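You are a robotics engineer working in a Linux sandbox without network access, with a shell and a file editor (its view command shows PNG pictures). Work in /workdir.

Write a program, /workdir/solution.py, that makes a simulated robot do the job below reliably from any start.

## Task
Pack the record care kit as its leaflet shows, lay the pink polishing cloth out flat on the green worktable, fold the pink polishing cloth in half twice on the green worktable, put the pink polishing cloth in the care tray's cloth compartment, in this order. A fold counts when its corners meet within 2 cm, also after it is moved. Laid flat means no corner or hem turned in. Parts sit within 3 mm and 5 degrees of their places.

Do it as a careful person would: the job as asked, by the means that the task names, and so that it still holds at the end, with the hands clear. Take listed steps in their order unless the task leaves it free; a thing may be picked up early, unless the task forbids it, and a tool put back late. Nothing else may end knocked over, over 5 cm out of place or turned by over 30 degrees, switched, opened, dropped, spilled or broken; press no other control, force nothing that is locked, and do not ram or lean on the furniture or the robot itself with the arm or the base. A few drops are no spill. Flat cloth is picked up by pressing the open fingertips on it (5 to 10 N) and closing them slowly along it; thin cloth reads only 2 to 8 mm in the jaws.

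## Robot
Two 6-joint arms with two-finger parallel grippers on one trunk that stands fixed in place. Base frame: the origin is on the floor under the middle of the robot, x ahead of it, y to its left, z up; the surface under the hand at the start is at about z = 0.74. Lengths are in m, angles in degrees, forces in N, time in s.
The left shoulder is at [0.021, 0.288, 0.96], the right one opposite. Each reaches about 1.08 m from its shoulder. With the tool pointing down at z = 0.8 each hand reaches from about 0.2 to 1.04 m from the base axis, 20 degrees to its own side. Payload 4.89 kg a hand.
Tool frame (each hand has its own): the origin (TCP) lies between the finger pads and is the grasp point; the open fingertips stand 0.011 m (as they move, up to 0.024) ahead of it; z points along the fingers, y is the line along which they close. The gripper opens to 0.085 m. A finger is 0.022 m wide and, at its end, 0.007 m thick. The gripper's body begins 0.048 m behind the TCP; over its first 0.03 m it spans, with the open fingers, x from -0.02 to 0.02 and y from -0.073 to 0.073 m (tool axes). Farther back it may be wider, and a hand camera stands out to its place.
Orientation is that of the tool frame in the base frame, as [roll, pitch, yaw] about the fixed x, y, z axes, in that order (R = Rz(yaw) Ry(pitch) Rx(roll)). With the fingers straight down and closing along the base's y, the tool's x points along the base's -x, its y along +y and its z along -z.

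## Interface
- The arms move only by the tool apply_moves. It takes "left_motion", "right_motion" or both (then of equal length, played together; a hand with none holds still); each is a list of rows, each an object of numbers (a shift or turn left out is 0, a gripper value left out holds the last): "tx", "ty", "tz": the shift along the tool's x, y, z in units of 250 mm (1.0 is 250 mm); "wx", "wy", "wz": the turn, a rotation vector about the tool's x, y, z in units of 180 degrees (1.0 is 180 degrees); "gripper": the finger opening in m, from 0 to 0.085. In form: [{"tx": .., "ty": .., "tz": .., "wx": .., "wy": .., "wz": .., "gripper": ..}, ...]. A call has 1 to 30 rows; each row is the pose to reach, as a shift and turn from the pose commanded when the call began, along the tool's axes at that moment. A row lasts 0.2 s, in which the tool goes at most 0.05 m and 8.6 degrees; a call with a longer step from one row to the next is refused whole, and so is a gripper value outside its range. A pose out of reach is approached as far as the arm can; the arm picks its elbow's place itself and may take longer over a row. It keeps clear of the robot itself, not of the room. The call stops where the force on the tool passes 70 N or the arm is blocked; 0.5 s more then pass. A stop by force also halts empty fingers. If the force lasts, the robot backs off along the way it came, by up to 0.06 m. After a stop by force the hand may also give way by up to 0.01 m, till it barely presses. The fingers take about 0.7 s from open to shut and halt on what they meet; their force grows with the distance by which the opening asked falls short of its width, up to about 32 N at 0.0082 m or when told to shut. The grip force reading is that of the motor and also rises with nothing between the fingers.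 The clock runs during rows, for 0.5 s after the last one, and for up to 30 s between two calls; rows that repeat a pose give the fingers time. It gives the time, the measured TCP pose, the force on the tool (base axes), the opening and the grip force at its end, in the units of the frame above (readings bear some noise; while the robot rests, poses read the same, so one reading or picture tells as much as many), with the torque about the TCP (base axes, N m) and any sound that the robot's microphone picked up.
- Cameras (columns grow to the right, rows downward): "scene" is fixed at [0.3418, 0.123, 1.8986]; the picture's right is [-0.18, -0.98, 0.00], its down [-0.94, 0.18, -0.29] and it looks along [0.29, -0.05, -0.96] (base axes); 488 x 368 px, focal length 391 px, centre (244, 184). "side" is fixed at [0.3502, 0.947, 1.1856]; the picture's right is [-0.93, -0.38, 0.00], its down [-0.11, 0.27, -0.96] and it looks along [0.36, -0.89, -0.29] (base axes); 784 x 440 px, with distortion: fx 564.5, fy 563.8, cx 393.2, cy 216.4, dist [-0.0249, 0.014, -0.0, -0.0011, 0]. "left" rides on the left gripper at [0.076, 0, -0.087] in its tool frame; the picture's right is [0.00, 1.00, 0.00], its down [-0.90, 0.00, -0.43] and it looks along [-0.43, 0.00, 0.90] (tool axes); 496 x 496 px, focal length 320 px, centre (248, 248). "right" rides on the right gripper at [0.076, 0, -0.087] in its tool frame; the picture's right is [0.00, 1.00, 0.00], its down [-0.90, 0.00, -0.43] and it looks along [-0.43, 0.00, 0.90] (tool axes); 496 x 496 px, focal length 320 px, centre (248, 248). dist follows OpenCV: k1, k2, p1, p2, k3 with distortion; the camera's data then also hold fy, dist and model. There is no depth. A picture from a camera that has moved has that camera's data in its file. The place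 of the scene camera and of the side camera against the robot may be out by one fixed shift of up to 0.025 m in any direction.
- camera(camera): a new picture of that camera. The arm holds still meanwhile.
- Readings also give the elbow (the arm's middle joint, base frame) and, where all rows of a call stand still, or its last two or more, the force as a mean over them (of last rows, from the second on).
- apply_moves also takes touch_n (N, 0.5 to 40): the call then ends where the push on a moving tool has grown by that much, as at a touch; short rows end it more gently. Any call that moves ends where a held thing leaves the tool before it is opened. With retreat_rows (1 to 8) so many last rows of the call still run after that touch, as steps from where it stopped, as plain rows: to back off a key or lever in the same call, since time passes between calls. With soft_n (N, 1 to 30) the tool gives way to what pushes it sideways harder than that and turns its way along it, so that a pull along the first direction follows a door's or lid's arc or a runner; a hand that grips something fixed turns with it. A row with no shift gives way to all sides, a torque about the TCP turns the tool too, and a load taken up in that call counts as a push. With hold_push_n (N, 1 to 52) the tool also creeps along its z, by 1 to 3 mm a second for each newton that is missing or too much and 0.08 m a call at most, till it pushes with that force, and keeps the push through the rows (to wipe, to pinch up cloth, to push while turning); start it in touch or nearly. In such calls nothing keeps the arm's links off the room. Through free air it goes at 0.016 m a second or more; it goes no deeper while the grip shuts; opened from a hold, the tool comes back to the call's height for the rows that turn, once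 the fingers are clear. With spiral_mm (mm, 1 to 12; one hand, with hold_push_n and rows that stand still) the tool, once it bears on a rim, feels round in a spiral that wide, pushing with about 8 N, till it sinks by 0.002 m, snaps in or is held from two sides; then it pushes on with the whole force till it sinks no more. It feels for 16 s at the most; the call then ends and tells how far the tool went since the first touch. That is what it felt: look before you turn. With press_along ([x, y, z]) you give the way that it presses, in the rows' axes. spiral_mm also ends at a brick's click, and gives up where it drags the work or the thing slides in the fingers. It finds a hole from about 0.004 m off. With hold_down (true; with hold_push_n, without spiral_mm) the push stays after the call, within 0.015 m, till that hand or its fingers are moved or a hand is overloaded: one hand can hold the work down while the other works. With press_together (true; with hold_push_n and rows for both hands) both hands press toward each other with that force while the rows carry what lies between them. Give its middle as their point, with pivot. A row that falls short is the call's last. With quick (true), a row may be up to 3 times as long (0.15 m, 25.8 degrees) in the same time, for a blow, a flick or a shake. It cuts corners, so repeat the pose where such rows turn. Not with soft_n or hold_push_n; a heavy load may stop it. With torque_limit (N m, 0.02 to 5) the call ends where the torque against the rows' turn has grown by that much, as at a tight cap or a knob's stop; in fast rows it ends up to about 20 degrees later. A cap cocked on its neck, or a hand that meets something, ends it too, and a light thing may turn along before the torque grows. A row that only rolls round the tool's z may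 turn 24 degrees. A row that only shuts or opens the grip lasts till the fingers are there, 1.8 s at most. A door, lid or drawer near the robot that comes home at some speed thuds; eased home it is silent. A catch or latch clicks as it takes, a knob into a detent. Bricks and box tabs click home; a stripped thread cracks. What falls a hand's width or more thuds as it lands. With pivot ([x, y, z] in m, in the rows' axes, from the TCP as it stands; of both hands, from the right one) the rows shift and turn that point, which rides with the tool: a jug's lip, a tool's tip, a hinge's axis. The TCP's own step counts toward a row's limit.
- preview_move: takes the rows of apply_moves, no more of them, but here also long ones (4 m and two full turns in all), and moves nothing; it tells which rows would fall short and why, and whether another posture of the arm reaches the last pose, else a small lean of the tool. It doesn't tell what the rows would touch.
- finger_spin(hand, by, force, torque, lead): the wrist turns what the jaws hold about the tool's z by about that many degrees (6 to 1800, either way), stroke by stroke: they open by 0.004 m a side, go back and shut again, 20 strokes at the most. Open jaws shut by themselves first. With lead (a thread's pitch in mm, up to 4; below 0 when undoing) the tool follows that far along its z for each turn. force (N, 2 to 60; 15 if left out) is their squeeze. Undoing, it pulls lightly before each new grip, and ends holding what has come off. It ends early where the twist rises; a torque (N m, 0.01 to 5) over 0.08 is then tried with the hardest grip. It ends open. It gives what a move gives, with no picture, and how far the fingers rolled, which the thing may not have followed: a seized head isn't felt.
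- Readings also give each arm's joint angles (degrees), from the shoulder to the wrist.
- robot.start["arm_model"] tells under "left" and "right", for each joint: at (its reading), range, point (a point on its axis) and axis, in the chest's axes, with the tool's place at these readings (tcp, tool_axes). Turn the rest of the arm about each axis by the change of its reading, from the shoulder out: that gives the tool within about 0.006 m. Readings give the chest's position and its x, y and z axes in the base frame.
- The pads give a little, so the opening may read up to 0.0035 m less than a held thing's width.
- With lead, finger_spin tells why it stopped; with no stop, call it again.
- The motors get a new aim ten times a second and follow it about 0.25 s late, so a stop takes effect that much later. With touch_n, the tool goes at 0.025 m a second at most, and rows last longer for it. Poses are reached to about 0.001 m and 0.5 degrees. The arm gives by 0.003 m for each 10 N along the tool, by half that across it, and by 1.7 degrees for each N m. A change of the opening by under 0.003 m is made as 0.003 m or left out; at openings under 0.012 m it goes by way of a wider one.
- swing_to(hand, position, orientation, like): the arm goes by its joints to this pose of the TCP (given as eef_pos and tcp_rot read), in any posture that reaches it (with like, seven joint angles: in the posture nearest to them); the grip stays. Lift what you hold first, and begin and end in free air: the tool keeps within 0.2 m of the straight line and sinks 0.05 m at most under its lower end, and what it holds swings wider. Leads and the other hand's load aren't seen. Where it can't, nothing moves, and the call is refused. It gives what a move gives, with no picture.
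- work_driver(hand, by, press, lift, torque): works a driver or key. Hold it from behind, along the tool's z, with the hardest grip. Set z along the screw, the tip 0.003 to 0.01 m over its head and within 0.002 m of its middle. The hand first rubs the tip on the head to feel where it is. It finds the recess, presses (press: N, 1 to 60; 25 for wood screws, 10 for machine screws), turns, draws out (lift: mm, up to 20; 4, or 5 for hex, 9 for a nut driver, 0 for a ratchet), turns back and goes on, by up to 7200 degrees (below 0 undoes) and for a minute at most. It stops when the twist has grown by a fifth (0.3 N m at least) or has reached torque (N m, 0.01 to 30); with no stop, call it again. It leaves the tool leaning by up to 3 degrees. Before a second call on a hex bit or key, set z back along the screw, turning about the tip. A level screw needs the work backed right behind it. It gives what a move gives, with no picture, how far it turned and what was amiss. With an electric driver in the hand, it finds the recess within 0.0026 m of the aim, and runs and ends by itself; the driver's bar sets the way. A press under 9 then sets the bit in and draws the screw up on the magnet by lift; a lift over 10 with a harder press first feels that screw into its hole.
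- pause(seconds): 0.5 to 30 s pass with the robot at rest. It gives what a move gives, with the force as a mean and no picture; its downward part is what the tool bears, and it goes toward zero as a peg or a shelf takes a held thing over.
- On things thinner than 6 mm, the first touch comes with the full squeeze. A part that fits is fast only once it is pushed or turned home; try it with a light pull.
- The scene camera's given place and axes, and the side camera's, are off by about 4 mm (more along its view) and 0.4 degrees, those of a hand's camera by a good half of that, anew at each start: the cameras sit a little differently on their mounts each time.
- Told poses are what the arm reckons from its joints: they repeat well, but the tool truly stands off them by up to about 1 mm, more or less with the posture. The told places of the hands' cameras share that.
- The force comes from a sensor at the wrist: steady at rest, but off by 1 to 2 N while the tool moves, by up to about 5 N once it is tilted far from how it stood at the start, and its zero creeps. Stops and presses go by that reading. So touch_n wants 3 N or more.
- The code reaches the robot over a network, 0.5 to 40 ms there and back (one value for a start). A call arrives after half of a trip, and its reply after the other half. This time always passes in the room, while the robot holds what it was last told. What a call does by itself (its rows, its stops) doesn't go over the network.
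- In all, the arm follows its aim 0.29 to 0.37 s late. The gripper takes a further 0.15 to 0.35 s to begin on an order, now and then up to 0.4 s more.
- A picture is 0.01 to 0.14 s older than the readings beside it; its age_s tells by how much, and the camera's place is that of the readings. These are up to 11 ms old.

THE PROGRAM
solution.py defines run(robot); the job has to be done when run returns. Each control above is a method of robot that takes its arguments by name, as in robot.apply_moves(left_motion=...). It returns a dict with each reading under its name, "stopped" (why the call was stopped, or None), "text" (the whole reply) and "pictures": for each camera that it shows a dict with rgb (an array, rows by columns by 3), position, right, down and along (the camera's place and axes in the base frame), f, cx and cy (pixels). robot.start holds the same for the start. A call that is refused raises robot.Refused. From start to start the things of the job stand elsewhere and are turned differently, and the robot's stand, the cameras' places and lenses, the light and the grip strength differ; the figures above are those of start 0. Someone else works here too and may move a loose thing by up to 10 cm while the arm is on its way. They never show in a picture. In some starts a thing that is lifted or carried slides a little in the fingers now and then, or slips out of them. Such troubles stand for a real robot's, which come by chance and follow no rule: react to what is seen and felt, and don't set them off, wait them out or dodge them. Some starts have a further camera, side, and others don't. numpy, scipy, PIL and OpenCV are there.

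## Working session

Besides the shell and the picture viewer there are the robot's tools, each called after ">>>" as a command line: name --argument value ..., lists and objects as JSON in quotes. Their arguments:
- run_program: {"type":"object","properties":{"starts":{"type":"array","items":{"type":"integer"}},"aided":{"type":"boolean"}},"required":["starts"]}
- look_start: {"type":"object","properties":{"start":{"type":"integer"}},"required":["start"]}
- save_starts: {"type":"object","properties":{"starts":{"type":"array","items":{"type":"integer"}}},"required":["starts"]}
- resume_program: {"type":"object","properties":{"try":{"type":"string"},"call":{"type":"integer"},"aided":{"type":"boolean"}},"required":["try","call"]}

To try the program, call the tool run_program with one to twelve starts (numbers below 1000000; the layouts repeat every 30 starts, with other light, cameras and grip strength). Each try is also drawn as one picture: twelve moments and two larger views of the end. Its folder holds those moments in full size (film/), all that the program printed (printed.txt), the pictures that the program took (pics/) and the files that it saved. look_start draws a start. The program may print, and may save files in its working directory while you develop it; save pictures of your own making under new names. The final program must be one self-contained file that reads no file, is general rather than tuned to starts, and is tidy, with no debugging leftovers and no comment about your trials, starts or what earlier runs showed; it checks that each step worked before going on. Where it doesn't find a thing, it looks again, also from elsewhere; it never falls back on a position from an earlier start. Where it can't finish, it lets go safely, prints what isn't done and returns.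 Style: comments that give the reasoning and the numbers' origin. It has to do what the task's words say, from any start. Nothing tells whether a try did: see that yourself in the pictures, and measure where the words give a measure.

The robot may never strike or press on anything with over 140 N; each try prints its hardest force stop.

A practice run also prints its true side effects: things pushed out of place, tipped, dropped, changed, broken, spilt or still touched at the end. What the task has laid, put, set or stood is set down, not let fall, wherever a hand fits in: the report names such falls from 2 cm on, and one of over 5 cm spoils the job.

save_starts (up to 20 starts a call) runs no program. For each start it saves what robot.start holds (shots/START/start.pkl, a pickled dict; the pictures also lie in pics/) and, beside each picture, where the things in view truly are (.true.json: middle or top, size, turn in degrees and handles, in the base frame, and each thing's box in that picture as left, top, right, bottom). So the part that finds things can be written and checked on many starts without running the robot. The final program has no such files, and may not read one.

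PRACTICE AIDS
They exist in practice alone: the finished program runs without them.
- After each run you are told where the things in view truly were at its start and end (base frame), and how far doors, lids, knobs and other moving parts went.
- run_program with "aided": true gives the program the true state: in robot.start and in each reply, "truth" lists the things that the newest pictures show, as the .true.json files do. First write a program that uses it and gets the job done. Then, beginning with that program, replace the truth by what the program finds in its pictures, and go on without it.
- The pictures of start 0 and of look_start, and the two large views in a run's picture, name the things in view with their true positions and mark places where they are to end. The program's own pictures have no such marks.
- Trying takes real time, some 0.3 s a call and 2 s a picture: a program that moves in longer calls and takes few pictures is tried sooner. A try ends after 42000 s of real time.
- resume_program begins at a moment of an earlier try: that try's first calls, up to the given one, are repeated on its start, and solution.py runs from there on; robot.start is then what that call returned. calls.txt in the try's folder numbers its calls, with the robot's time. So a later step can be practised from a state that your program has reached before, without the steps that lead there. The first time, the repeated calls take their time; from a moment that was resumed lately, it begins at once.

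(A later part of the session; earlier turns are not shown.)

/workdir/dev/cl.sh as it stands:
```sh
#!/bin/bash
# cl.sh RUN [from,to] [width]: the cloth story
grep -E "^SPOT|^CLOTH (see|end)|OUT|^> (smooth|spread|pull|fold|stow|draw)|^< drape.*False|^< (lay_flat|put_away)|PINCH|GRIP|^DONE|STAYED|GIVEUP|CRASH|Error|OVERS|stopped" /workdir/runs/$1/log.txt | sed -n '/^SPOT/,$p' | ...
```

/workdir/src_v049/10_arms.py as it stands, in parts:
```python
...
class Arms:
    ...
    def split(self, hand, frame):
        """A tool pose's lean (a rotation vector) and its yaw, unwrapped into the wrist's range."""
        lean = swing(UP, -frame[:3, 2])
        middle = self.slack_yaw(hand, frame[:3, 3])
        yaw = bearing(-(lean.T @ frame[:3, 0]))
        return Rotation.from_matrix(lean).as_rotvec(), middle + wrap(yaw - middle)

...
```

```bash
cd /workdir; ls -lt dev | head -50 | awk '{print $6,$7,$8,$9}' | tr '\n' ';'; echo; grep -il "lip\b\|LIP" dev/*.py src_v0*/6*.py; grep -n "LIP\|lip\b" dev/*.py src_v0*/6*.py | cut -c1-200 | head -20; ls runs | sed 's/_start.*//' | uniq -c | tail -22 | tr '\n' ';'; cat src_v040/66_fold.py | sed -n 1,110p
```

```text
   ;Jan 1 02:13 c3.py;Jan 1 02:13 c0.py;Dec 31 22:45 log.txt;Dec 31 22:45 md.py;Dec 31 22:38 h3.py;Dec 31 22:06 r2.py;Dec 31 22:06 state2.py;Dec 31 22:04 zh.py;Dec 31 22:03 fp.py;Dec 31 22:01 cq.py;Dec 31 22:00 de.py;Dec 31 21:58 gs.py;Dec 31 21:57 zz.py;Dec 31 20:52 mock2.py;Dec 31 20:52 cl.sh;Dec 31 20:52 ov.sh;Dec 31 20:01 h2.py;Dec 31 19:30 h1.py;Dec 31 17:53 c2.py;Dec 31 17:33 flat.py;Dec 31 17:24 f3.py;Dec 31 17:05 f4.py;Dec 31 16:50 rs.sh;Dec 31 15:24 r1.py;Dec 31 15:24 mkstate.py;Dec 31 14:30 f2.py;Dec 31 14:11 fl.sh;Dec 31 13:31 f1.py;Dec 31 08:55 mock3.py;Dec 31 08:54 state.py;Dec 31 08:54 r0.py;Dec 31 07:54 e2.py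;Dec 31 07:52 zs.py;Dec 31 05:51 e1.py;Dec 31 05:50 left.py;Dec 31 05:50 hang.py;Dec 31 02:46 c1.py;Dec 31 02:42 ch.py;Dec 31 02:40 cg.py;Dec 31 02:40 cf.py;Dec 31 02:40 cs.py;Dec 31 00:59 x12.py;Dec 31 00:53 x11.py;Dec 31 00:36 x10.py;Dec 31 00:35 crop.py;Dec 31 00:13 x9.py;Dec 30 23:56 x8.py;Dec 30 23:48 x6.py;Dec 30 23:48 cx.py;
dev/base1.py
dev/cf.py
dev/ch.py
dev/cq.py
dev/cs.py
dev/cx.py
dev/e3.py
dev/e8.py
dev/flat.py
dev/lib.py
dev/mock2.py
dev/x8.py
dev/zh.py
dev/zs.py
dev/zz.py
src_v034/62_hands.py
src_v035/62_hands.py
src_v037/62_hands.py
src_v040/62_hands.py
src_v040/66_fold.py
src_v046/62_hands.py
src_v049/62_hands.py
dev/base1.py:90:def straddle(C,k,c,lean=0,flip=False):
dev/base1.py:92:    R=tilt(d,lean)@yawR(-d if flip else d)
dev/cf.py:52:                P=G['Plan'](tip-.04,tip+.04,.001); im=P.straighten(V,V.rgb,.742)[0][::-1,::-1].clip(0,255).astype('u1')
dev/ch.py:24:   ('obt+acu+rim+halo',lambda f:[max(f['angle'],90),np.clip(f['angle'],60,90),np.log(f['rimsabs']+.01),f['halomax']])):
dev/cq.py:7:        e=S[int(k)]; im=top(e,float(__import__("os").environ.get("SIZE",.32)),float(__import__("os").environ.get("CELL",.00105)))[0]; ims.append((255*np.clip((im/255.-.1)*1.35,0,1)).astype
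dev/cs.py:20:    im=np.ascontiguousarray(P.straighten(V,V.rgb,.742)[0][::-1,::-1].clip(0,255).astype('u1')); n=P.shape[0]
dev/cx.py:50:def scoop(a, h, edge, out, depth=0.022, outside=0.006, force=6, z=TABLE_Z, flip=False, slow=True):
dev/cx.py:52:    g = depth + outside; c0 = edge + out * (outside - depth) / 2; yaw = bearing(out) + (90 if flip else -90)
dev/cx.py:84:def scoop2(a, h, edge, out, depth=0.03, outside=0.008, roll=8, force=8, flip=False, step=0.008):
dev/cx.py:86:    g = depth + outside; inner = edge - out * depth; yaw = bearing(out) + (90 if flip else -90)
dev/e3.py:30:    y2=float(np.clip(y2,-160,160))
dev/e8.py:5:    hs={h:straddle(C,k,0.008,flip=True) for h,k in ks.items()}
dev/flat.py:14:        rows.append((o.area/.255**2,(255*np.clip((im/255.-.1)*1.35,0,1)).astype('u1'),f"{run[1:3]}/{run[9:]}#{k} {o.area/.255**2:.2f} {S.min()*1000:.0f} o{max(off):.0f}",
dev/lib.py:9:    im=cv2.warpAffine(V.rgb,np.array([[s,0,size/2-s*c[0]],[0,s,size/2-s*c[1]]]),(size,size),flags=cv2.INTER_CUBIC).clip(0,255).astype('u1')
dev/mock2.py:16:        cv2.fillPoly(im,[V.project(np.insert(shape[0],2,.759 if shape[0][:,1].mean()<ty+.2 else .742,axis=1)).clip(-3000,3000).round().astype('i4')],(135,60,80)); p['rgb']=im
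dev/x8.py:1:def scoop3(a, h, edge, out, depth=0.025, outside=0.008, roll=4, force=12, still=True, step=0.008, flip=False):
dev/x8.py:2:    g = depth + outside; inner = edge - out * depth; yaw = bearing(out) + (90 if flip else -90)
dev/zh.py:10:        y=np.clip(y,h,H-h); x=np.clip(x,h,W-h); o=cv2.resize((255*(im[y-h:y+h,x-h:x+h]/255.)**0.7).astype('u1'),None,fx=sc,fy=sc,interpolation=cv2.INTER_CUBIC)
dev/zs.py:8:    y=np.clip(y,h,H-h); x=np.clip(x,h,W-h); return (255*(im[y-h:y+h,x-h:x+h]/255.)**0.7).astype('u1')
dev/zz.py:10:        y=np.clip(y,h,H-h); x=np.clip(x,h,W-h); ims.append(cv2.resize((255*(im[y-h:y+h,x-h:x+h]/255.)**0.8).astype('u1'),None,fx=sc,fy=sc,interpolation=cv2.INTER_CUBIC)); lab.append(f'{ru
      1 033;     12 034;     12 035;     12 036;     12 037;      1 038;      1 039;     12 040;      1 041;      1 042;      1 043;      1 044;      1 045;     12 046;      1 047;      1 048;     12 049;      1 050;      1 051;      1 052;     12 053;      1 mock;# ------------------------------------------------------------------------------------------------
# Folding and stowing the cloth
# ------------------------------------------------------------------------------------------------

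FOLD_OPENINGS = (0.046, 0.054, 0.040)
FOLD_TRIES = 5
STRIP_HEADING = 15
END_PINCHES = ((0.015, 0.064), (0.021, 0.076))
LIP = 0.009


def lies_folded(cloth, long_side):
    """Whether the outline is that of a neat fold, half the cloth's side wide and that long.

    Layers that miss each other by some length add half of it across the fold and all of it along.
    """
    spans = np.array([cloth.span(cloth.axis(way)) for way in (AHEAD, LEFT)])
    excess = np.sort(spans) - [CLOTH_SIDE / 2, long_side]
    return excess.min() > -0.02 and excess.max() < 0.010 and cloth.area > 0.85 * spans.prod()


class Folder(Flattener):
    """Folds the flat cloth twice and lays it into the tray."""

    def lay_doubled(self, heading, new_heading, way, end):
        """Lift the cloth by the two ends of the fold to be, turn it, and lay it down with that fold at `end`.

        Its halves hang alike, so their corners meet without being aimed at. The leading half lands underneath.
        """
        apart, start, tracks = dist(*map(self.tip, HANDS)), end - 0.16 * way, {}
        for hand, side in SIDES.items():
            lean, yaw = self.lean(hand), self.yaw(hand)
            tracks[hand] = [with_tip(level(self.tip(hand), TABLE_Z + 0.13), yaw, lean)] + [
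                self.reaching(hand, level(start + side[1] * apart / 2 * toward(heading + turn), TABLE_Z + 0.135),
                              yaw + turn, lean) for turn in np.linspace(0, new_heading - heading, 6)]
        self.place = end - 0.06 * way
        return self.arms.move(step=0.03, settle=4, **tracks) and self.drape(HANDS, way, 0.115, 0.045, lean=30)

    def fold_once(self, cloth):
        """Double the cloth from the middles of its side hems, into a strip that points at the robot."""
        outs = {hand: cloth.axis(side) for hand, side in SIDES.items()}
        heading, way = bearing(outs["left"]), toward(STRIP_HEADING - 90)
        points = {hand: cloth.edge(out) - 0.010 * out for hand, out in outs.items()}
        laid = (self.take(**{hand: self.pinches(hand, heading, [(points[hand], opening) for opening in FOLD_OPENINGS])
                             for hand in HANDS})
                and self.lay_doubled(heading, STRIP_HEADING, way, self.spot + 0.05 * way))
        self.tried = [self.tip(hand)[:2] for hand in HANDS]
        self.let_go(*HANDS)
        return laid

    def fold_twice(self, cloth):
        """Double the strip from the middles of its long sides: its fold on the right, its hems on the left.

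        A pinch takes only the layer that it touches. So the right hand first draws the upper layer back,
        and the left one, leaning, sets the edges of its pads on the lip of the lower layer that then shows.
        """
        out = cloth.axis(LEFT)
        heading, way = bearing(out), left_of(out)
        lip, fold = cloth.edge(out) - 0.0145 * out, cloth.edge(-out) + 0.017 * out
        left = self.pinches("left", heading - 180, [(lip, FOLD_OPENINGS[0])], 16 * out)
        right = self.pinches("right", heading, [(fold, FOLD_OPENINGS[0])])
        laid = left and right and self.approach(left=left[0], right=right[0]) and self.set_down(right=right[0])
        if laid:
            self.rub(["right"], -LIP * out, 6.0, hold_down=True)
            if self.set_down(left=left[0]):
                self.close(HANDS)
            laid = self.holds(*HANDS) and self.lift(HANDS, 0.03) and self.has_both_layers(lip, out)
            laid = laid and self.lay_doubled(heading, heading, way, self.spot + 0.12 * way)
        self.let_go(*HANDS)
        return laid

    def has_both_layers(self, lip, out):
        self.bench.look("left")
        return True

    def stow(self, cloth):
        """Take the folded cloth astride its four loose corners, and lay it into its compartment."""
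        out, tray = unit(cloth.axis(AHEAD) + cloth.axis(LEFT)), self.bench.tray
        bay = apply(tray, [CLOTH_BAY[0], 0, 0])[:2]
        tip = cloth.quad()[(cloth.quad() @ out).argmax()]
        ways = sorted(toward(bearing(tray[:2, 0]) + 45 + 90 * np.arange(4)).T, key=lambda way: -way @ out)
        for hand, way in itertools.product(("right", "left"), ways):
            turn, end = wrap(bearing(way) - bearing(out)), bay + 0.070 * way
            for yaw in self.yaws_for(hand, tip, bearing(-out), end, turn):
                pinches = self.pinches(hand, yaw, [(tip - depth * out, opening) for depth, opening in END_PINCHES])
                if pinches and self.is_clear(hand, with_tip(level(end, POCKET_FLOOR + 0.008), yaw + turn), 0.045):
                    break
            else:
                continue
            break
        else:
            raise GiveUp("no hand can bring the folded cloth to its compartment")
        laid = self.take(**{hand: pinches})
        if laid:
            start = end - 0.19 * way
            path = [self.reaching(hand, level(tip - back * out, TABLE_Z + z), yaw)
                    for back, z in ((0.03, 0.06), (0.08, 0.14), (0.10, 0.23))]
            path += [self.reaching(hand, level(start, z), yaw + turn) for z in (TABLE_Z + 0.23, POCKET_FLOOR + 0.19)]
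            laid = (self.arms.move(step=0.03, settle=4, **{hand: path})
                    and self.drape([hand], way, 0.165, 0.025, ground=POCKET_FLOOR, low=0.008))
            if laid:
                self.unpinch([hand], 0.045)
            self.place = bay
        self.let_go(hand)
        return laid

    def fold(self, cloth):
        """Fold the flat cloth twice; returns its outline and the way its last fold faces, or None."""
        for _ in range(3):
            self.fold_once(cloth)
```

```bash
cd /workdir; for p in 036 037 038 039 040 041 042 043 044 045 046 047 048 049 053; do for d in runs/${p}_start*; do [ -f $d/log.txt ] && grep -E "^CLOTH (see|after|before)|^> fold_tw|PINCH|^VAR" $d/log.txt | grep -A4 -B1 "^> fold_tw" | python3 -c "
import sys,numpy as np
L=[l.rstrip() for l in sys.stdin]
for i,l in enumerate(L):
    if l.startswith('> fold_tw') and i and L[i-1].startswith('CLOTH'):
        C=np.array([[float(x) for x in w.split(',')] for w in L[i-1].split()[2:6]])
        prs=min([((0,1),(3,2)),((0,3),(1,2))],key=lambda P:sum(np.linalg.norm(C[a]-C[b]) for a,b in P))
        ax=(C[list(prs[0])].mean(0)-C[list(prs[1])].mean(0))[:2]; ax/=np.linalg.norm(ax); ax*=np.sign(ax[0]); out=np.array([-ax[1],ax[0]])
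        s=np.sign(sum(C[a,2]-C[b,2] for a,b in prs)); lip=[-s*(C[a,:2]-C[b,:2])@out for a,b in prs]
        pin=[x for x in L[i+1:i+3] if 'PINCH' in x][:1]; res=[x for x in L[i+1:i+5] if x.startswith('CLOTH')][:1]
        r=max(map(int,res[0].split()[11:15]+res[0].split()[16:18])) if res else -1
        print('$(basename $d)','lip %.0f %.0f'%tuple(lip),' '.join(w for w in (pin[0].split() if pin else []) if ',' not in w)[6:],'=>',r)
"; done; done
```

```text
038_start8 lip -0 -1 l g60 lean0 -> 2.3; => 248
039_start8 lip -1 11 l g36 lean14 -> 2.3; r g36 lean0 -> 5.2; => 15
040_start11 lip -0 -0 l g46 lean16 -> 2.3; r g47 lean0 -> 3.6; => 50
040_start14 lip -4 -1 l g46 lean16 -> 2.5; r g46 lean0 -> 2.5; => 148
040_start9 lip 0 -0 l g46 lean16 -> 4.8; r g47 lean0 -> 4.4; => 14
046_start1 lip 0 2 l g46 lean0 -> 2.4; r g46 lean5 -> 4.0; => 59
046_start15 lip -3 -3 l g46 lean0 -> 2.7; r g46 lean5 -> 3.1; => 46
046_start18 lip 1 -0 l g46 lean0 -> 3.6; r g46 lean5 -> 3.2; => 27
046_start21 lip -1 -3 l g46 lean0 -> 2.7; r g46 lean5 -> 3.1; => 42
046_start24 lip -2 2 l g46 lean0 -> 4.6; r g46 lean5 -> 3.0; => 20
046_start27 lip -2 -2 l g46 lean0 -> 3.6; r g46 lean5 -> 3.1; => 26
046_start28 lip -1 -2 l g46 lean0 -> 2.9; r g46 lean5 -> 3.1; => 24
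046_start3 lip -3 -2 l g47 lean0 -> 2.9; r g46 lean5 -> 2.9; => 37
046_start5 lip -2 2 l g47 lean0 -> 4.9; r g46 lean5 -> 3.2; => 12
046_start7 lip -1 -4 l g47 lean0 -> 2.8; r g46 lean5 -> 2.8; => 49
046_start9 lip -3 -1 l g46 lean0 -> 4.4; r g46 lean5 -> 3.6; => 13
049_start30 lip -7 0 l g46 lean0 -> 2.5; r g46 lean5 -> 3.5; => 73
049_start32 lip -2 0 l g47 lean0 -> 6.0; r g46 lean5 -> 3.2; => 13
049_start34 lip -2 -1 l g46 lean1 -> 3.6; r g46 lean5 -> 3.1; => 13
049_start36 lip -1 3 l g46 lean1 -> 4.1; r g46 lean5 -> 4.1; => 9
049_start40 lip -1 -1 l g46 lean0 -> 4.4; r g46 lean5 -> 3.2; => 21
049_start46 lip 3 -1 l g46 lean1 -> 2.3; r g46 lean5 -> 6.0; => 57
049_start50 lip 0 4 l g46 lean1 -> 2.8; r g46 lean5 -> 3.2; => 35
053_start63 lip -21 -5 l g46 lean0 -> 3.6; r g46 lean5 -> 2.8; => 24
053_start65 lip -2 -4 l g46 lean0 -> 2.6; r g46 lean5 -> 2.6; => 34
053_start68 lip -1 -2 l g46 lean0 -> 2.4; r g46 lean5 -> 3.3; => -1
053_start73 lip -3 -2 l g46 lean0 -> 2.4; r g46 lean5 -> 3.2; => 33
053_start87 lip 1 -1 l g46 lean0 -> 2.8; r g46 lean5 -> 3.6; => -1
```

```bash
cd /workdir; cat dev/h3.py | head -70; cat dev/cq.py; dev/cl.sh 053_start84 1,60 150
```

```text
RUN = '049_start38'
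def hang(f, z=0.285, x=0.413, **kw):
    return {h: with_tip(level([x, 0.2] + SIDES[h] * 0.233 / 2, TABLE_Z + z), SIDES[h][1] * -135) for h in HANDS}
def lay(f, marks, **kw):
    tr = {h: [hang(f, z, 0.413 + run)[h] for z, run in marks] for h in HANDS}
    return f.arms.move(**kw, **tr)
def body(r, f):
    L = 0.245
    old = [(0.006 + 0.239 * h, 0.279 * (1 - h * h)) for h in np.linspace(0.9, 0, 10)]
    lay(f, old[:5], step=0.035); shot('old')
    lay(f, [(0.30, 0.15), (0.30, 0.0), (0.285, 0.0)], settle=4); shot('up')
    lay(f, [(0.225, 0.085), (0.175, 0.165), (0.125, 0.215)], step=0.14, options={'quick': True}); shot('quick')
    lay(f, [(0.30, 0.15), (0.30, 0.0), (0.285, 0.0)], settle=4); shot('up')
    lay(f, [(0.245, 0)] + old[:5], step=0.035); shot('new')
run = resumed(body)
"""cq.py cols RUN#k ... : chosen 'see' results, straightened and with stretched contrast"""
import sys; from cs import *
ims=[];lab=[]
for a in sys.argv[2:]:
    run,ks=a.split('#'); S=sees(run)
    for k in ks.split(','):
        e=S[int(k)]; im=top(e,float(__import__("os").environ.get("SIZE",.32)),float(__import__("os").environ.get("CELL",.00105)))[0]; ims.append((255*np.clip((im/255.-.1)*1.35,0,1)).astype('u1')); lab.append(f"{run[9:]}#{k} {e['open']}")
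sheet(ims,int(sys.argv[1]),labels=lab)
SPOT [0.58  0.145] 0.9449999999999998 [0.67, -0.23, 0.74]
see 658,446,1 690,363,1 786,304,1 634,317,1 open 0.28 top 66 d 89 113 153 131 x 191 72
  OUT sides [183.  44. 225.  99.] span [148. 236.] area 0.274  True 787,302:0.56*2 656,455:0.45*0 619,304:0.26- 705,450:0.15- 743,232:0.11-
> pull ([0.619 0.304],[-0.994 -0.108],113.2,0.2617,0.654)
  PINCH l 633,306 g60 lean0 -> 2.9;
> draw left,62.7,False
see 492,275,1 634,307,1 681,59,1 476,44,1 open 0.8 top 24 d 146 252 206 232 x 287 307
  OUT sides [251. 192. 256. 219.] span [219. 261.] area 0.784  True 680,59:0.67*2 633,307:0.65*1 465,23:0.61- 442,279:0.47-
> spread [1. 0.]
  PINCH l 625,297 g61 lean0 -> 2.3; r 669,66 g60 lean0 -> 2.9;
  GRIP l:1/14 r:2/6 232 [1. 0.]
see 520,295,1 720,271,1 720,30,1 506,43,1 open 0.8 top 31 d 201 241 214 252 x 332 313
  OUT sides [200. 253. 228. 240.] span [234. 266.] area 0.812  True 519,294:0.80*0 715,272:0.63*1 504,39:0.53*3 735,33:0.40-
> spread [-1. -0.]
  PINCH l 528,284 g60 lean0 -> 2.9; r 514,47 g60 lean0 -> 1.6;
  GRIP l:0/11 r:3/15 232 [-1. -0.]
see 448,273,1 667,270,1 622,26,1 449,26,1 open 0.83 top 20 d 219 248 173 247 x 302 327
  OUT sides [219. 248. 188. 250.] span [223. 263.] area 0.817  True 444,273:0.80*0 666,268:0.60*1 448,28:0.35*3 633,14:0.28- 492,281:0.27-
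> spread [1. 0.]
  PINCH l 657,258 g60 lean0 -> 2.3; r 626,26 g60 lean0 -> 1.6;
  GRIP l:1/15 r:2/13 233 [1. 0.]
see 519,262,1 717,270,1 686,30,3 547,9,5 open 0.69 top 32 d 198 242 141 255 x 286 312
  OUT sides [247. 197. 255. 167.] span [198. 262.] area 0.689  True 518,260:0.79*0 715,267:0.66*1 548,8:0.49*3 713,22:0.47-
> spread [-1. -0.]
 [130] apply 8 {'hold_push_n': 7.0} t 206.7 stopped in row 4 (right hand): the held thing left the tool;
  PINCH l 529,252 g60 lean0 -> 2.1; r 557,19 g60 lean0 -> 2.1;
  GRIP l:0/12 r:3/16 233 [-1. -0.]
see 444,271,3 658,268,1 652,14,1 448,25,1 open 0.81 top 25 d 214 254 204 246 x 331 321
  OUT sides [213. 246. 204. 252.] span [225. 261.] area 0.796  True 651,11:0.70*2 656,266:0.70*1 444,270:0.70*0 446,28:0.42*3 495,277:0.17-
> spread [1. 0.]
  PINCH l 648,256 g60 lean0 -> 2.3; r 642,22 g60 lean0 -> 2.9;
  GRIP l:1/1 r:2/5 233 [1. 0.]
see 499,276,6 707,269,1 713,22,1 494,23,6 open 0.85 top 31 d 208 247 219 253 x 332 325
  OUT sides [209. 255. 218. 249.] span [225. 262.] area 0.842  True 499,277:0.76*0 494,22:0.60*3 711,21:0.57*2 704,273:0.56*1 660,15:0.17-
GIVEUP dev time
end 499,276,6 707,269,1 713,22,1 494,23,6 open 0.85 top 31 d 208 247 219 253 x 332 325
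```

```bash
cd /workdir/dev; python cq.py 6 053_start61#1,2,3,4,5,6 053_start84#1,2,3,4,5,6 053_start62#1,2,3,4,5 053_start67#2 053_start81#1,2,3,4,5,6 2>&1 | tail -3
```

```text
(no output)
```

View /tmp/m.png

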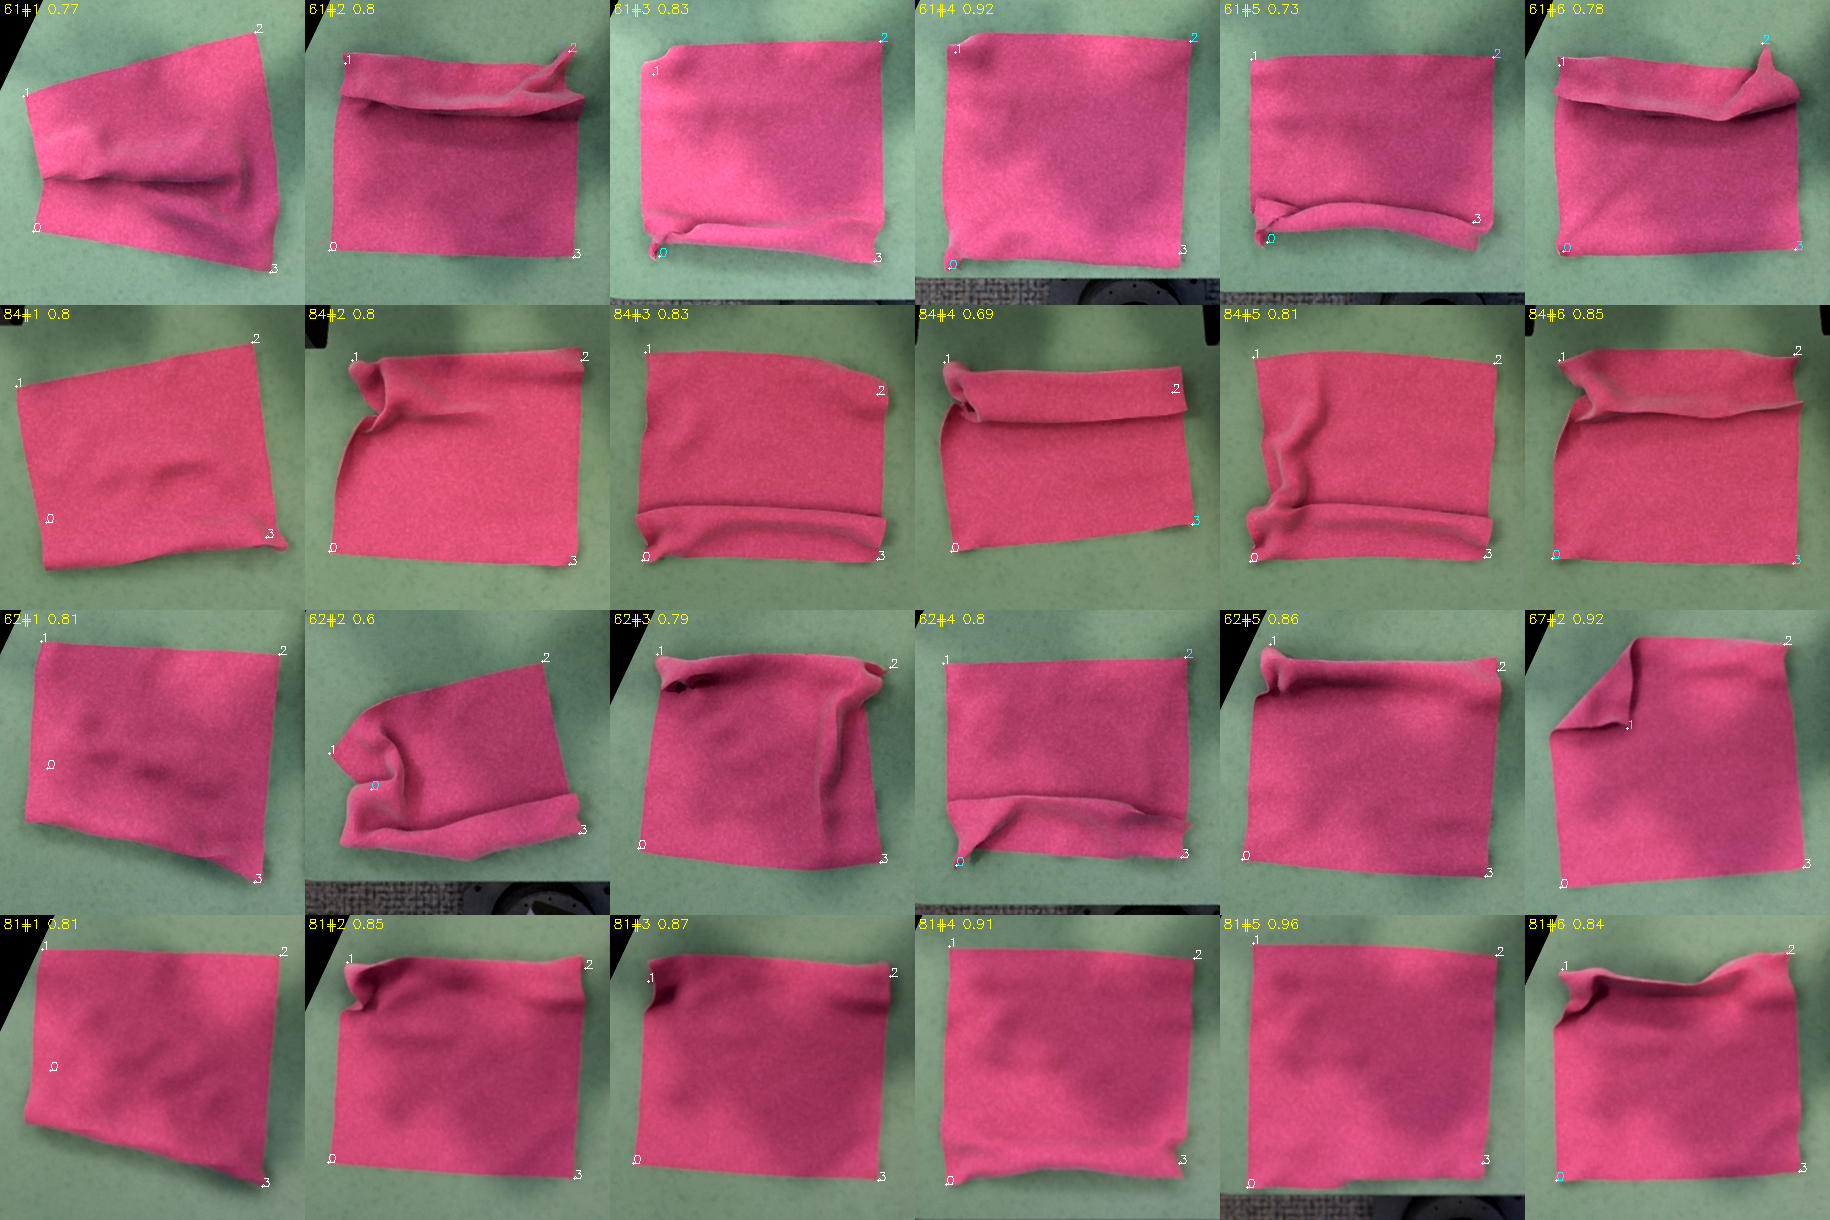

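```bash
cd /workdir; grep -h "CLOTH" runs/052_start38/log.txt | cut -c1-160; grep -h "quick\|apply" runs/052_start38/log.txt | cut -c1-150 | tail -8; for s in 60 76 87 68 65 63 73; do echo == $s; dev/cl.sh 053_start$s 1,26 140 | grep -v "OUT\|draw" | sed '/fold_once/,$d'; done
```

```text
CLOTH start 390,300,48 409,312,298 420,76,301 425,65,79 open 0.14 top 305 d 251 236 222 240 x 339 330
CLOTH old 445,306,2 618,312,138 630,77,141 486,64,1 open 0.64 top 145 d 220 235 201 245 x 326 313
CLOTH up 373,304,50 409,312,298 420,76,300 426,76,80 open 0.15 top 305 d 251 236 220 236 x 342 322
CLOTH quick 468,317,2 623,313,138 633,77,140 464,60,1 open 0.61 top 145 d 206 236 219 257 x 322 329
CLOTH up 377,303,49 409,312,299 420,76,300 427,69,80 open 0.13 top 305 d 252 236 220 241 x 341 328
CLOTH new 447,312,2 618,312,138 629,76,139 486,87,1 open 0.65 top 145 d 218 236 199 228 x 328 295
CLOTH end 447,312,2 619,312,138 629,76,139 486,87,1 open 0.64 top 145 d 219 236 199 228 x 328 295
 [2] apply 11  real 34/35 t 143.0  ('l', [0.6216, 0.3156, 0.8888], [-180.0, 0.1, 44.8], [-0.5, 0.0, 0.4], 0.0016) ('r', [0.6226, 0.0836, 0.8906], [-17
 [4] apply 13  real 61/98 t 146.2  ('l', [0.4133, 0.3164, 1.0492], [179.9, 0.0, 44.8], [0.2, 0.2, 0.6], 0.0016) ('r', [0.4126, 0.0837, 1.0488], [-179.
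 [6] apply 3 {'quick': True} real 35/135 t 148.4  ('l', [0.6268, 0.317, 0.8896], [179.9, 0.0, 44.8], [-0.1, -0.3, 0.2], 0.0016) ('r', [0.6264, 0.0837,
CLOTH quick 468,317,2 623,313,138 633,77,140 464,60,1 open 0.61 top 145 d 206 236 219 257 x 322 329
 [8] apply 13  real 84/222 t 152.6  ('l', [0.4134, 0.3157, 1.0495], [-179.7, 0.1, 45.3], [0.2, -0.2, -0.2], 0.0016) ('r', [0.4134, 0.0835, 1.0486], [-
 [10] apply 12  real 52/276 t 155.7  ('l', [0.6226, 0.3157, 0.8893], [-179.9, 0.2, 44.9], [-0.5, -0.2, 0.0], 0.0016) ('r', [0.6224, 0.0832, 0.8884], [
== 60
SPOT [0.58  0.205] 0.99 [0.72, -0.18, 0.74]
see 811,410,1 788,335,1 833,230,1 701,235,32 open 0.26 top 53 d 78 114 136 209 x 181 136
> pull ([0.697 0.249],[-0.974  0.226],107.4,0.3049,0.604)
  PINCH l 710,246 g60 lean0 -> 10.7;
see 632,262,17 602,238,1 615,85,1 457,86,22 open 0.3 top 34 d 42 154 159 248 x 179 211
> spread [1. 0.]
  PINCH l 644,230 g60 lean0 -> 10.5; r 605,89 g60 lean0 -> 2.7;
  GRIP l:0/32 r:2/22 233 [1. 0.]
see 708,346,33 676,244,1 706,75,15 640,193,2 open 0.35 top 39 d 112 172 136 170 x 272 62
> pull ([0.639 0.115],[-0.522 -0.853],91.17,0.4376,0.344)
  PINCH l 646,126 g60 lean0 -> 2.7;
see 679,231,24 604,161,1 494,21,6 525,135,3 open 0.38 top 36 d 105 178 118 183 x 280 83
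> spread [-1. -0.]
  PINCH l 666,212 g46 lean0 -> 4.0; r 505,129 g46 lean0 -> 2.3;
  GRIP l:0/32 r:3/47 190 [-1. -0.]
see 434,325,4 536,280,1 531,83,2 461,117,3 open 0.48 top 42 d 112 197 78 210 x 261 179
> spread [1. 0.]
  PINCH l 555,278 g60 lean0 -> 3.6; r 535,99 g60 lean0 -> 3.6;
  GRIP l:1/18 r:2/13 177 [1. 0.]
== 76
SPOT [0.62  0.205] 1.035 [0.77, -0.18, 0.74]
see 852,467,1 892,392,1 991,352,2 856,367,1 open 0.28 top 61 d 85 107 136 100 x 180 44
> pull ([0.838 0.339],[-0.942 -0.335],180,0,0)
  PINCH l 850,343 g60 lean0 -> 3.7;
see 606,291,1 745,257,1 685,21,1 530,84,1 open 0.72 top 39 d 143 244 167 221 x 281 276
> spread [-1. -0.]
 [84] apply 8 {'hold_push_n': 7.0} t 125.8 stopped in row 4 (left hand): the held thing left the tool;
  PINCH l 566,296 g61 lean0 -> 3.1; r 515,89 g60 lean0 -> 3.7;
  GRIP l:0/21 r:3/9 232 [-1. -0.]
see 520,321,16 556,344,1 603,99,1 500,83,2 open 0.42 top 23 d 45 249 104 239 x 237 267
> pull ([0.602 0.098],[ 0.735 -0.678],90.77,0.6696,0.468)
  PINCH l 592,106 g60 lean0 -> 2.7;
see 703,336,4 710,181,1 525,91,1 695,253,4 open 0.47 top 30 d 155 206 235 83 x 303 74
> spread [1. 0.]
  PINCH l 673,342 g46 lean0 -> 3.1; r 691,203 g46 lean0 -> 2.7;
  GRIP l:0/20 r:1/28 157 [1. 0.]
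see 780,266,3 787,125,6 596,81,1 604,213,1 open 0.64 top 30 d 141 196 132 184 x 261 203
GIVEUP dev time
end 780,266,3 787,125,6 596,81,1 604,213,1 open 0.64 top 30 d 141 196 132 184 x 261 203
== 87
SPOT [0.58 0.2 ] 0.935 [0.67, -0.18, 0.74]
see 702,458,1 699,364,1 774,281,1 594,339,2 open 0.32 top 62 d 94 112 189 161 x 191 108
> pull ([0.595 0.338],[-0.94   0.342],98.18,0.6082,0.673)
  PINCH l 607,334 g60 lean0 -> 2.8;
see 560,313,1 595,317,23 704,146,1 464,82,1 open 0.63 top 47 d 42 204 248 250 x 221 270
> spread [1. 0.]
  PINCH l 692,153 g60 lean0 -> 2.0; r 475,95 g60 lean0 -> 2.5;
  GRIP l:2/8 r:3/13 223 [1. 0.]
see 511,76,4 527,326,1 707,314,17 714,81,1 open 0.7 top 30 d 251 181 234 203 x 309 308
> spread [-1. -0.]
  PINCH l 543,304 g46 lean0 -> 2.8; r 529,99 g46 lean0 -> 3.1;
  GRIP l:1/30 r:0/25 199 [-1. -0.]
see 434,80,12 422,325,1 639,341,8 650,86,1 open 0.86 top 27 d 246 218 255 216 x 332 330
> smooth [-1. -0.]
see 400,79,13 384,325,1 638,341,8 650,86,1 open 0.99 top 13 d 247 255 255 250 x 354 358
< lay_flat  -> .
== 68
SPOT [0.58 0.2 ] 0.8800000000000001 [0.62, -0.18, 0.74]
see 704,432,2 715,345,4 736,227,1 580,339,1 open 0.33 top 57 d 88 120 192 155 x 207 135
> pull ([0.58  0.338],[-0.887  0.462],100,0.7042,0.677)
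  PINCH l 592,332 g60 lean0 -> 2.4;
see 439,323,2 658,347,1 717,165,1 482,82,1 open 0.79 top 39 d 220 191 249 245 x 320 318
> spread [1. 0.]
 [89] apply 8 {'hold_push_n': 7.0} t 132.8 stopped in row 4 (right hand): the held thing left the tool;
  PINCH l 649,341 g60 lean0 -> 1.5; r 707,168 g60 lean0 -> 2.4;
  GRIP l:1/6 r:2/21 233 [1. 0.]
see 487,325,2 724,318,1 734,78,5 480,69,2 open 0.91 top 29 d 237 240 254 256 x 349 349
> smooth [1. 0.]
see 509,329,2 762,309,1 755,74,11 499,72,2 open 0.97 top 16 d 254 235 256 257 x 354 354
< lay_flat  -> .
== 65
SPOT [0.58 0.25] 0.8800000000000001 [0.62, -0.13, 0.74]
see 630,474,1 673,396,1 744,309,1 552,339,1 open 0.32 top 62 d 89 112 194 156 x 201 134
> pull ([0.554 0.338],[-1.    -0.009],96.94,0.7283,0.688)
  PINCH l 567,338 g60 lean0 -> 2.3;
see 421,366,2 605,422,1 724,211,1 487,123,1 open 0.86 top 37 d 192 242 253 252 x 340 321
> spread [1. 0.]
  PINCH l 601,410 g60 lean0 -> 0.7; r 713,214 g60 lean8 -> 2.6;
  GRIP l:1/14 r:2/4 233 [1. 0.]
see 484,372,2 732,370,1 738,124,4 492,116,1 open 0.98 top 12 d 248 246 246 256 x 355 349
< lay_flat  -> .
== 63
SPOT [0.58 0.25] 0.9749999999999999 [0.72, -0.13, 0.74]
see 738,530,1 739,445,1 821,360,1 644,418,1 open 0.32 top 61 d 85 118 186 146 x 189 99
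> pull ([0.647 0.417],[-0.971  0.238],98.03,0.7523,0.665)
  PINCH l 659,414 g60 lean0 -> 8.0;
see 579,357,1 656,416,1 709,169,1 460,136,4 open 0.77 top 23 d 97 253 251 251 x 229 342
> spread [1. 0.]
  PINCH l 648,407 g60 lean0 -> 2.4; r 698,176 g60 lean0 -> 2.4;
  GRIP l:1/2 r:2/3 233 [1. 0.]
see 488,376,1 714,370,1 731,131,1 499,118,1 open 0.92 top 29 d 226 240 232 258 x 345 331
> smooth [1. 0.]
see 508,380,1 738,366,1 765,128,1 513,122,1 open 0.98 top 15 d 230 240 252 258 x 360 332
< lay_flat  -> .
== 73
SPOT [0.58 0.15] 0.94 [0.67, -0.23, 0.74]
see 685,404,1 703,303,1 764,221,1 580,271,1 open 0.33 top 59 d 103 102 191 169 x 199 127
> pull ([0.58  0.274],[-0.992  0.127],98.1,0.7406,0)
  PINCH l 593,273 g60 lean0 -> 2.8;
see 404,263,2 651,317,1 711,77,1 467,24,1 open 0.96 top 14 d 253 247 250 247 x 359 346
> smooth [0.977 0.213]
see 434,275,2 682,322,1 742,82,1 493,27,1 open 0.99 top 7 d 252 247 255 255 x 363 350
< lay_flat  -> .
```

```bash
cd /workdir; head -c 5000 dev/f2.py; echo ......; for r in 038_start8 039_start8 041* 042* 043* 044* 045* 047* 048*; do for d in runs/$r; do echo "== $d"; grep -E "^CLOTH|PINCH|^> (fold|stow)|^VAR|^EXP|^TRY" $d/log.txt | sed -E 's/^CLOTH //; s/open //' | cut -c1-120 | tail -14; done; done | head -150
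```

```text
cheat()
FLATTEN_ROUNDS = 5
_dr2 = ClothHands.drape
def dr2(self, hands, way, length, *a, **kw):
    if length < 0.12: SPY[0].camera('left')
    return _dr2(self, hands, way, length, *a, **kw)
ClothHands.drape = dr2
_un = ClothHands.unpinch
def un(self, *a): SPY[0].camera('scene'); truth('before'); _un(self, *a)
ClothHands.unpinch = un
SP = [0]; _sp = Flattener.spread
def sp(self, *a): SP[0] += 1; return _sp(self, *a)
Flattener.spread = sp
_lf = lies_flat; _sm = Flattener.smooth; SMOOTHED = [0]
def sm(self, cloth):
    c = _sm(self, cloth); SMOOTHED[0] += is_open(cloth, 0.75); return c
Flattener.smooth = sm
def lies_flat(cloth): return _lf(cloth) or (SMOOTHED[0] and is_open(cloth, 0.90))
def body(r, f):
    cloth = f.lay_flat()
    f.fold_once(cloth); cloth = f.see((0.33, 0.4)); log('FOLDED', lies_folded(cloth, CLOTH_SIDE))
    for k in range(2):
        if not 0.42 < cloth.area / CLOTH_SIDE ** 2 < 0.62: break
        f.fold_twice(cloth); cloth = f.see((0.3, 0.4), z=TABLE_Z + 0.004); log('FOLDED', lies_folded(cloth, CLOTH_SIDE / 2))
    if cloth.area < 0.35 * CLOTH_SIDE ** 2: f.stow(cloth); cloth = f.see((0.3, 0.4), POCKET_FLOOR + 0.004)
run = guarded(body)
......
== runs/038_start8
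taken 685,284,3 682,284,1 447,214,15 450,215,21 0.47 top 44 d 4 246 7 246 x 248 243
before 685,284,3 682,284,1 447,214,15 450,215,21 0.47 top 44 d 4 246 7 246 x 248 243
letgo 685,284,3 682,284,1 447,214,15 450,215,21 0.47 top 44 d 4 246 7 246 x 248 243
after 685,284,3 682,284,1 437,213,1 440,218,2 0.51 top 15 d 4 255 6 254 x 258 251
see 685,284,3 682,284,1 437,213,1 440,218,2 0.51 top 15 d 4 255 6 254 x 258 251
> stow 
  PINCH l 450,212 g60 lean0 -> 2.9;
  PINCH r 472,113 g60 lean0 -> 1.6;
taken 672,287,3 668,286,1 443,217,15 448,221,30 0.44 top 51 d 5 236 16 235 x 240 231
before 617,57,2 613,36,1 640,-20,191 646,-21,207 0.2 top 225 d 21 200 17 221 x 205 216
letgo 617,58,3 613,36,1 640,-20,191 646,-21,207 0.2 top 225 d 22 200 17 221 x 205 216
after 634,44,8 631,31,7 654,-27,16 634,-20,41 0.26 top 64 d 13 63 33 72 x 74 61
see 634,44,8 631,31,7 654,-27,16 633,-20,41 0.26 top 64 d 13 63 33 72 x 74 61
end 634,44,8 631,31,7 654,-27,16 633,-20,41 0.26 top 64 d 13 63 33 72 x 74 61
== runs/039_start8
  PINCH l 567,245 g36 lean14 -> 2.3; r 593,147 g36 lean0 -> 5.2;
hanging 641,273,24 635,267,16 597,267,15 597,262,16 0.09 top 148 d 12 38 5 46 x 45 38
before 555,263,9 567,254,7 559,260,4 554,255,2 0.26 top 24 d 15 10 7 11 x 7 14
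letgo 555,263,9 567,254,7 559,260,5 554,255,2 0.26 top 24 d 15 10 8 11 x 6 14
after 555,263,10 568,254,7 560,260,5 554,255,2 0.27 top 22 d 16 10 8 11 x 8 15
see 555,263,10 568,254,7 560,260,5 554,255,2 0.27 top 22 d 16 10 8 11 x 8 15
> stow 
  PINCH r 550,247 g66 lean0 -> 4.0;
hanging 507,-150,223 502,-158,210 505,-153,212 498,-159,210 0.17 top 234 d 16 6 9 18 x 12 4
before 641,-14,44 636,-22,30 639,-17,33 632,-24,30 0.22 top 55 d 17 7 10 19 x 12 4
letgo 641,-14,44 636,-22,30 639,-17,33 632,-24,30 0.22 top 55 d 17 7 10 19 x 12 4
after 645,-17,37 651,-26,25 646,-21,21 641,-22,18 0.26 top 40 d 16 8 6 20 x 17 13
see 645,-17,37 651,-26,25 646,-21,21 641,-22,18 0.26 top 40 d 16 8 6 20 x 17 13
end 645,-17,37 651,-26,25 646,-21,21 641,-22,18 0.26 top 40 d 16 8 6 20 x 17 13
== runs/041_start11
see 440,177,8 686,243,3 687,243,1 437,176,3 0.52 top 8 d 255 2 259 6 x 256 258
  PINCH r 594,101 g46 lean0 -> 3.6;
t10 448,160,8 686,230,3 687,230,1 444,160,3 0.48 top 24 d 248 2 253 6 x 249 252
t25/0 451,160,8 685,227,3 686,227,1 445,159,3 0.47 top 39 d 243 2 250 8 x 244 249
t40/0 457,158,8 680,222,3 682,222,1 451,156,3 0.45 top 55 d 232 3 240 8 x 234 238
t40/18 464,159,7 679,220,3 680,220,1 457,157,3 0.42 top 64 d 224 2 232 8 x 225 231
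t60/18 477,160,5 665,217,3 667,218,1 471,158,2 0.36 top 84 d 196 3 205 7 x 199 203
down 478,160,5 658,216,3 663,218,1 471,158,3 0.36 top 84 d 189 6 201 8 x 194 196
  PINCH 0.0048 0.0036
up 542,196,1 580,204,4 578,214,1 545,195,1 0.22 top 113 d 39 11 38 3 x 40 36
hanging 655,218,65 674,228,79 657,227,61 657,211,56 0.16 top 188 d 26 25 17 12 x 10 33
letgo 566,170,1 554,201,20 570,207,1 578,183,1 0.21 top 52 d 38 26 25 18 x 37 36
see 566,170,1 561,206,16 575,208,1 581,181,1 0.24 top 40 d 39 21 28 19 x 39 35
end 566,170,1 561,206,16 575,208,1 581,181,1 0.24 top 40 d 39 21 28 19 x 39 35
== runs/042_start14
see 690,295,2 689,291,1 446,225,2 445,226,3 0.51 top 13 d 4 252 2 255 x 254 253
  PINCH r 594,149 g46 lean0 -> 4.0;
t10 697,274,2 695,272,1 453,209,1 453,210,3 0.47 top 24 d 3 250 2 252 x 253 250
t50/20 681,261,3 688,261,2 464,204,2 466,205,4 0.41 top 70 d 7 231 3 222 x 224 229
down 680,261,3 688,261,2 464,204,3 466,206,4 0.41 top 70 d 8 231 3 221 x 223 229
  PINCH 0.004 0.004
up 620,276,1 627,275,1 500,248,3 510,252,5 0.3 top 93 d 7 130 11 113 x 123 119
hanging 652,277,43 640,260,32 623,285,41 615,287,67 0.13 top 167 d 24 32 27 45 x 30 51
letgo 578,276,1 594,258,2 581,263,1 511,218,0 0.24 top 36 d 24 14 83 89 x 13 92
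see 588,273,1 596,260,3 582,263,1 510,217,1 0.25 top 35 d 15 14 85 96 x 12 96
end 588,273,1 596,260,3 582,263,1 510,217,1 0.25 top 35 d 15 14 85 96 x 12 96
== runs/043_start11
see 440,177,8 686,243,3 687,243,1 437,176,3 0.52 top 8 d 255 2 259 6 x 256 258
down 440,177,8 686,243,3 687,243,1 437,176,3 0.52 top 8 d 255 2 259 6 x 256 258
dragged 445,172,8 686,237,3 687,237,1 442,172,3 0.51 top 8 d 250 2 253 6 x 251 253
pressed 446,171,7 687,235,3 688,235,1 443,171,3 0.52 top 7 d 249 2 253 5 x 250 252
moved 446,171,7 688,233,3 689,234,1 443,171,3 0.52 top 7 d 250 2 254 5 x 251 253
  PINCH l 567,197 g46 lean16 -> 2.7; r 594,101 g46 lean0 -> 4.0;
up 472,177,8 663,227,3 664,229,1 468,175,3 0.41 top 58 d 197 3 203 7 x 199 202
hanging 637,226,30 676,238,34 661,229,19 643,220,18 0.1 top 152 d 41 23 20 15 x 27 41
letgo 576,220,1 602,215,6 604,217,1 598,220,1 0.26 top 23 d 27 6 7 22 x 28 8
see 570,222,1 597,219,6 599,221,1 592,223,1 0.27 top 26 d 28 6 7 22 x 29 8
end 570,222,1 597,219,6 599,221,1 592,223,1 0.27 top 26 d 28 6 7 22 x 29 8
== runs/044_start11
see 448,182,9 673,242,5 685,242,1 439,176,5 0.51 top 19 d 233 13 255 12 x 245 243
  PINCH 0 -0.008 20 0.046 5 -> 0.0036
up 472,208,8 643,248,3 661,249,1 461,197,4 0.46 top 42 d 176 18 207 16 x 194 189
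see 449,186,8 670,243,4 685,242,1 440,175,4 0.51 top 22 d 228 15 254 15 x 243 240
  PINCH 38 -0.003 7 0.056 5 -> 0.0032
up 473,202,7 641,244,2 661,246,1 459,190,4 0.46 top 48 d 173 20 210 19 x 193 190
see 452,180,8 666,239,3 685,238,1 442,170,4 0.51 top 26 d 222 19 252 15 x 240 234
  PINCH 0 -0.008 7 0.066 2 -> 0.0032
up 488,214,7 616,247,1 640,252,1 473,203,4 0.43 top 54 d 132 25 174 19 x 157 150
see 459,194,8 635,248,2 657,250,1 456,192,3 0.47 top 38 d 184 22 209 6 x 206 188
  PINCH 16 0.0 2.5 0.046 5 -> 0.004
up 486,219,6 608,244,1 634,251,1 481,213,2 0.41 top 60 d 125 27 158 9 x 152 131
see 457,197,7 640,246,3 659,248,1 456,194,2 0.47 top 33 d 189 19 210 6 x 208 191
end 457,197,7 640,246,3 659,248,1 456,194,2 0.47 top 33 d 189 19 210 6 x 208 191
== runs/045_start14
see 690,295,2 689,291,1 446,225,2 445,226,3 0.51 top 13 d 4 252 2 255 x 254 253
  PINCH 0.0031 0.0031
up 672,292,1 674,289,1 462,230,2 463,232,3 0.45 top 34 d 4 220 2 217 x 219 219
hanging 670,292,29 667,283,26 637,265,25 634,276,31 0.09 top 153 d 10 35 13 39 x 43 34
drape 677,288,2 662,275,16 630,263,1 627,275,1 0.16 top 97 d 24 37 12 52 x 53 38
drape 667,286,1 646,278,2 643,272,1 627,276,1 0.24 top 62 d 22 7 16 41 x 28 19
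drape 635,281,2 641,274,2 638,270,1 625,274,1 0.26 top 28 d 9 5 14 12 x 11 16
drape 603,276,2 609,268,3 606,266,1 596,269,1 0.26 top 22 d 10 4 10 10 x 10 13
down 603,276,2 609,268,3 606,266,1 596,269,1 0.26 top 22 d 10 4 10 10 x 10 13
letgo 603,276,2 609,268,3 606,266,1 596,269,1 0.26 top 22 d 10 4 10 10 x 10 13
see 605,276,4 613,268,5 609,266,1 599,269,1 0.27 top 21 d 11 6 10 10 x 11 15
end 605,276,4 613,268,5 609,266,1 599,269,1 0.27 top 21 d 11 6 10 10 x 11 15
end 605,276,4 613,268,5 609,266,1 599,269,1 0.27 top 21 d 11 6 10 10 x 11 15
== runs/047_start11
start 440,177,8 686,243,3 687,243,1 437,176,3 0.52 top 8 d 255 2 259 6 x 256 258
see 440,177,8 686,243,3 687,243,1 437,176,3 0.52 top 8 d 255 2 259 6 x 256 258
up 456,197,8 665,250,3 667,250,1 453,197,3 0.48 top 26 d 216 3 220 6 x 218 219
  PINCH 0.0 0.005 20 0.046 15/46.8/2.2 16/30.0/2.3 15/12.4/2.2 28/6.3/1.9 5/6.1/2.2 moved [-21.  18.  17. -21.]
after 453,195,7 669,249,3 671,250,1 451,196,3 0.49 top 23 d 223 3 227 5 x 225 224
up 452,195,8 651,243,5 671,251,1 450,195,3 0.49 top 24 d 205 22 228 5 x 226 207
  PINCH -0.08 0.005 10 0.046 9/46.4/2.4 9/27.9/2.3 8/12.4/2.5 7/3.6/2.3 5/2.3/2.5 moved [ 1. 19. -0.  1.]
after 452,195,8 667,249,3 672,251,1 450,195,3 0.5 top 18 d 222 6 229 5 x 227 224
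up 469,200,4 671,251,3 674,251,1 453,196,3 0.48 top 25 d 208 4 228 17 x 211 225
  PINCH 0.08 0.005 32 0.046 27/47.3/2.3 18/30.9/2.3 11/13.2/2.4 19/2.3/2.1 8/2.3/2.3 moved [-18.  -4.  -2.  -3.]
after 459,198,4 671,251,3 674,251,1 450,196,3 0.49 top 19 d 219 4 231 9 x 221 228
end 459,198,4 671,251,3 674,251,1 450,196,3 0.49 top 19 d 219 4 231 9 x 221 228
== runs/048_start11
  PINCH 0.064 0.016 0 18 18/28.3/2.1 moved [-12.   0.   0.  -9.]
before 465,209,9 693,256,6 700,257,1 462,209,1 0.51 top 14 d 233 9 243 9 x 240 236
up 474,213,9 693,256,6 700,257,1 471,211,1 0.5 top 16 d 223 9 234 9 x 230 227
  PINCH 0.064 0.007 0 18 24/28.8/1.9 moved [-10.   0.   0.  -9.]
before 464,209,7 693,256,6 700,257,1 462,209,1 0.51 top 14 d 234 9 243 6 x 241 236
up 475,213,12 694,256,6 701,257,1 470,213,1 0.5 top 17 d 223 9 235 12 x 231 228
  PINCH 0.064 0.018 12 18 19/28.8/1.1 moved [-12.  -1.  -1.  -9.]
before 467,210,11 694,256,6 701,257,1 464,211,2 0.51 top 14 d 232 9 241 10 x 239 234
up 477,215,10 694,256,6 701,257,1 474,214,1 0.5 top 17 d 221 9 231 10 x 228 224
  PINCH 0.064 0.005 -12 18 18/29.2/1.4 moved [-11.   0.   0. -10.]
before 466,210,12 694,256,6 701,257,1 463,210,3 0.51 top 14 d 233 9 243 9 x 240 236
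up 476,215,10 695,256,6 702,257,1 472,216,4 0.5 top 17 d 223 9 234 7 x 230 227
  PINCH 0.064 0.026 15 18 13/28.3/1.5 moved [-11.  -1.  -1. -10.]
end 463,209,8 695,256,6 702,257,1 461,210,2 0.51 top 13 d 237 9 246 6 x 244 239
```

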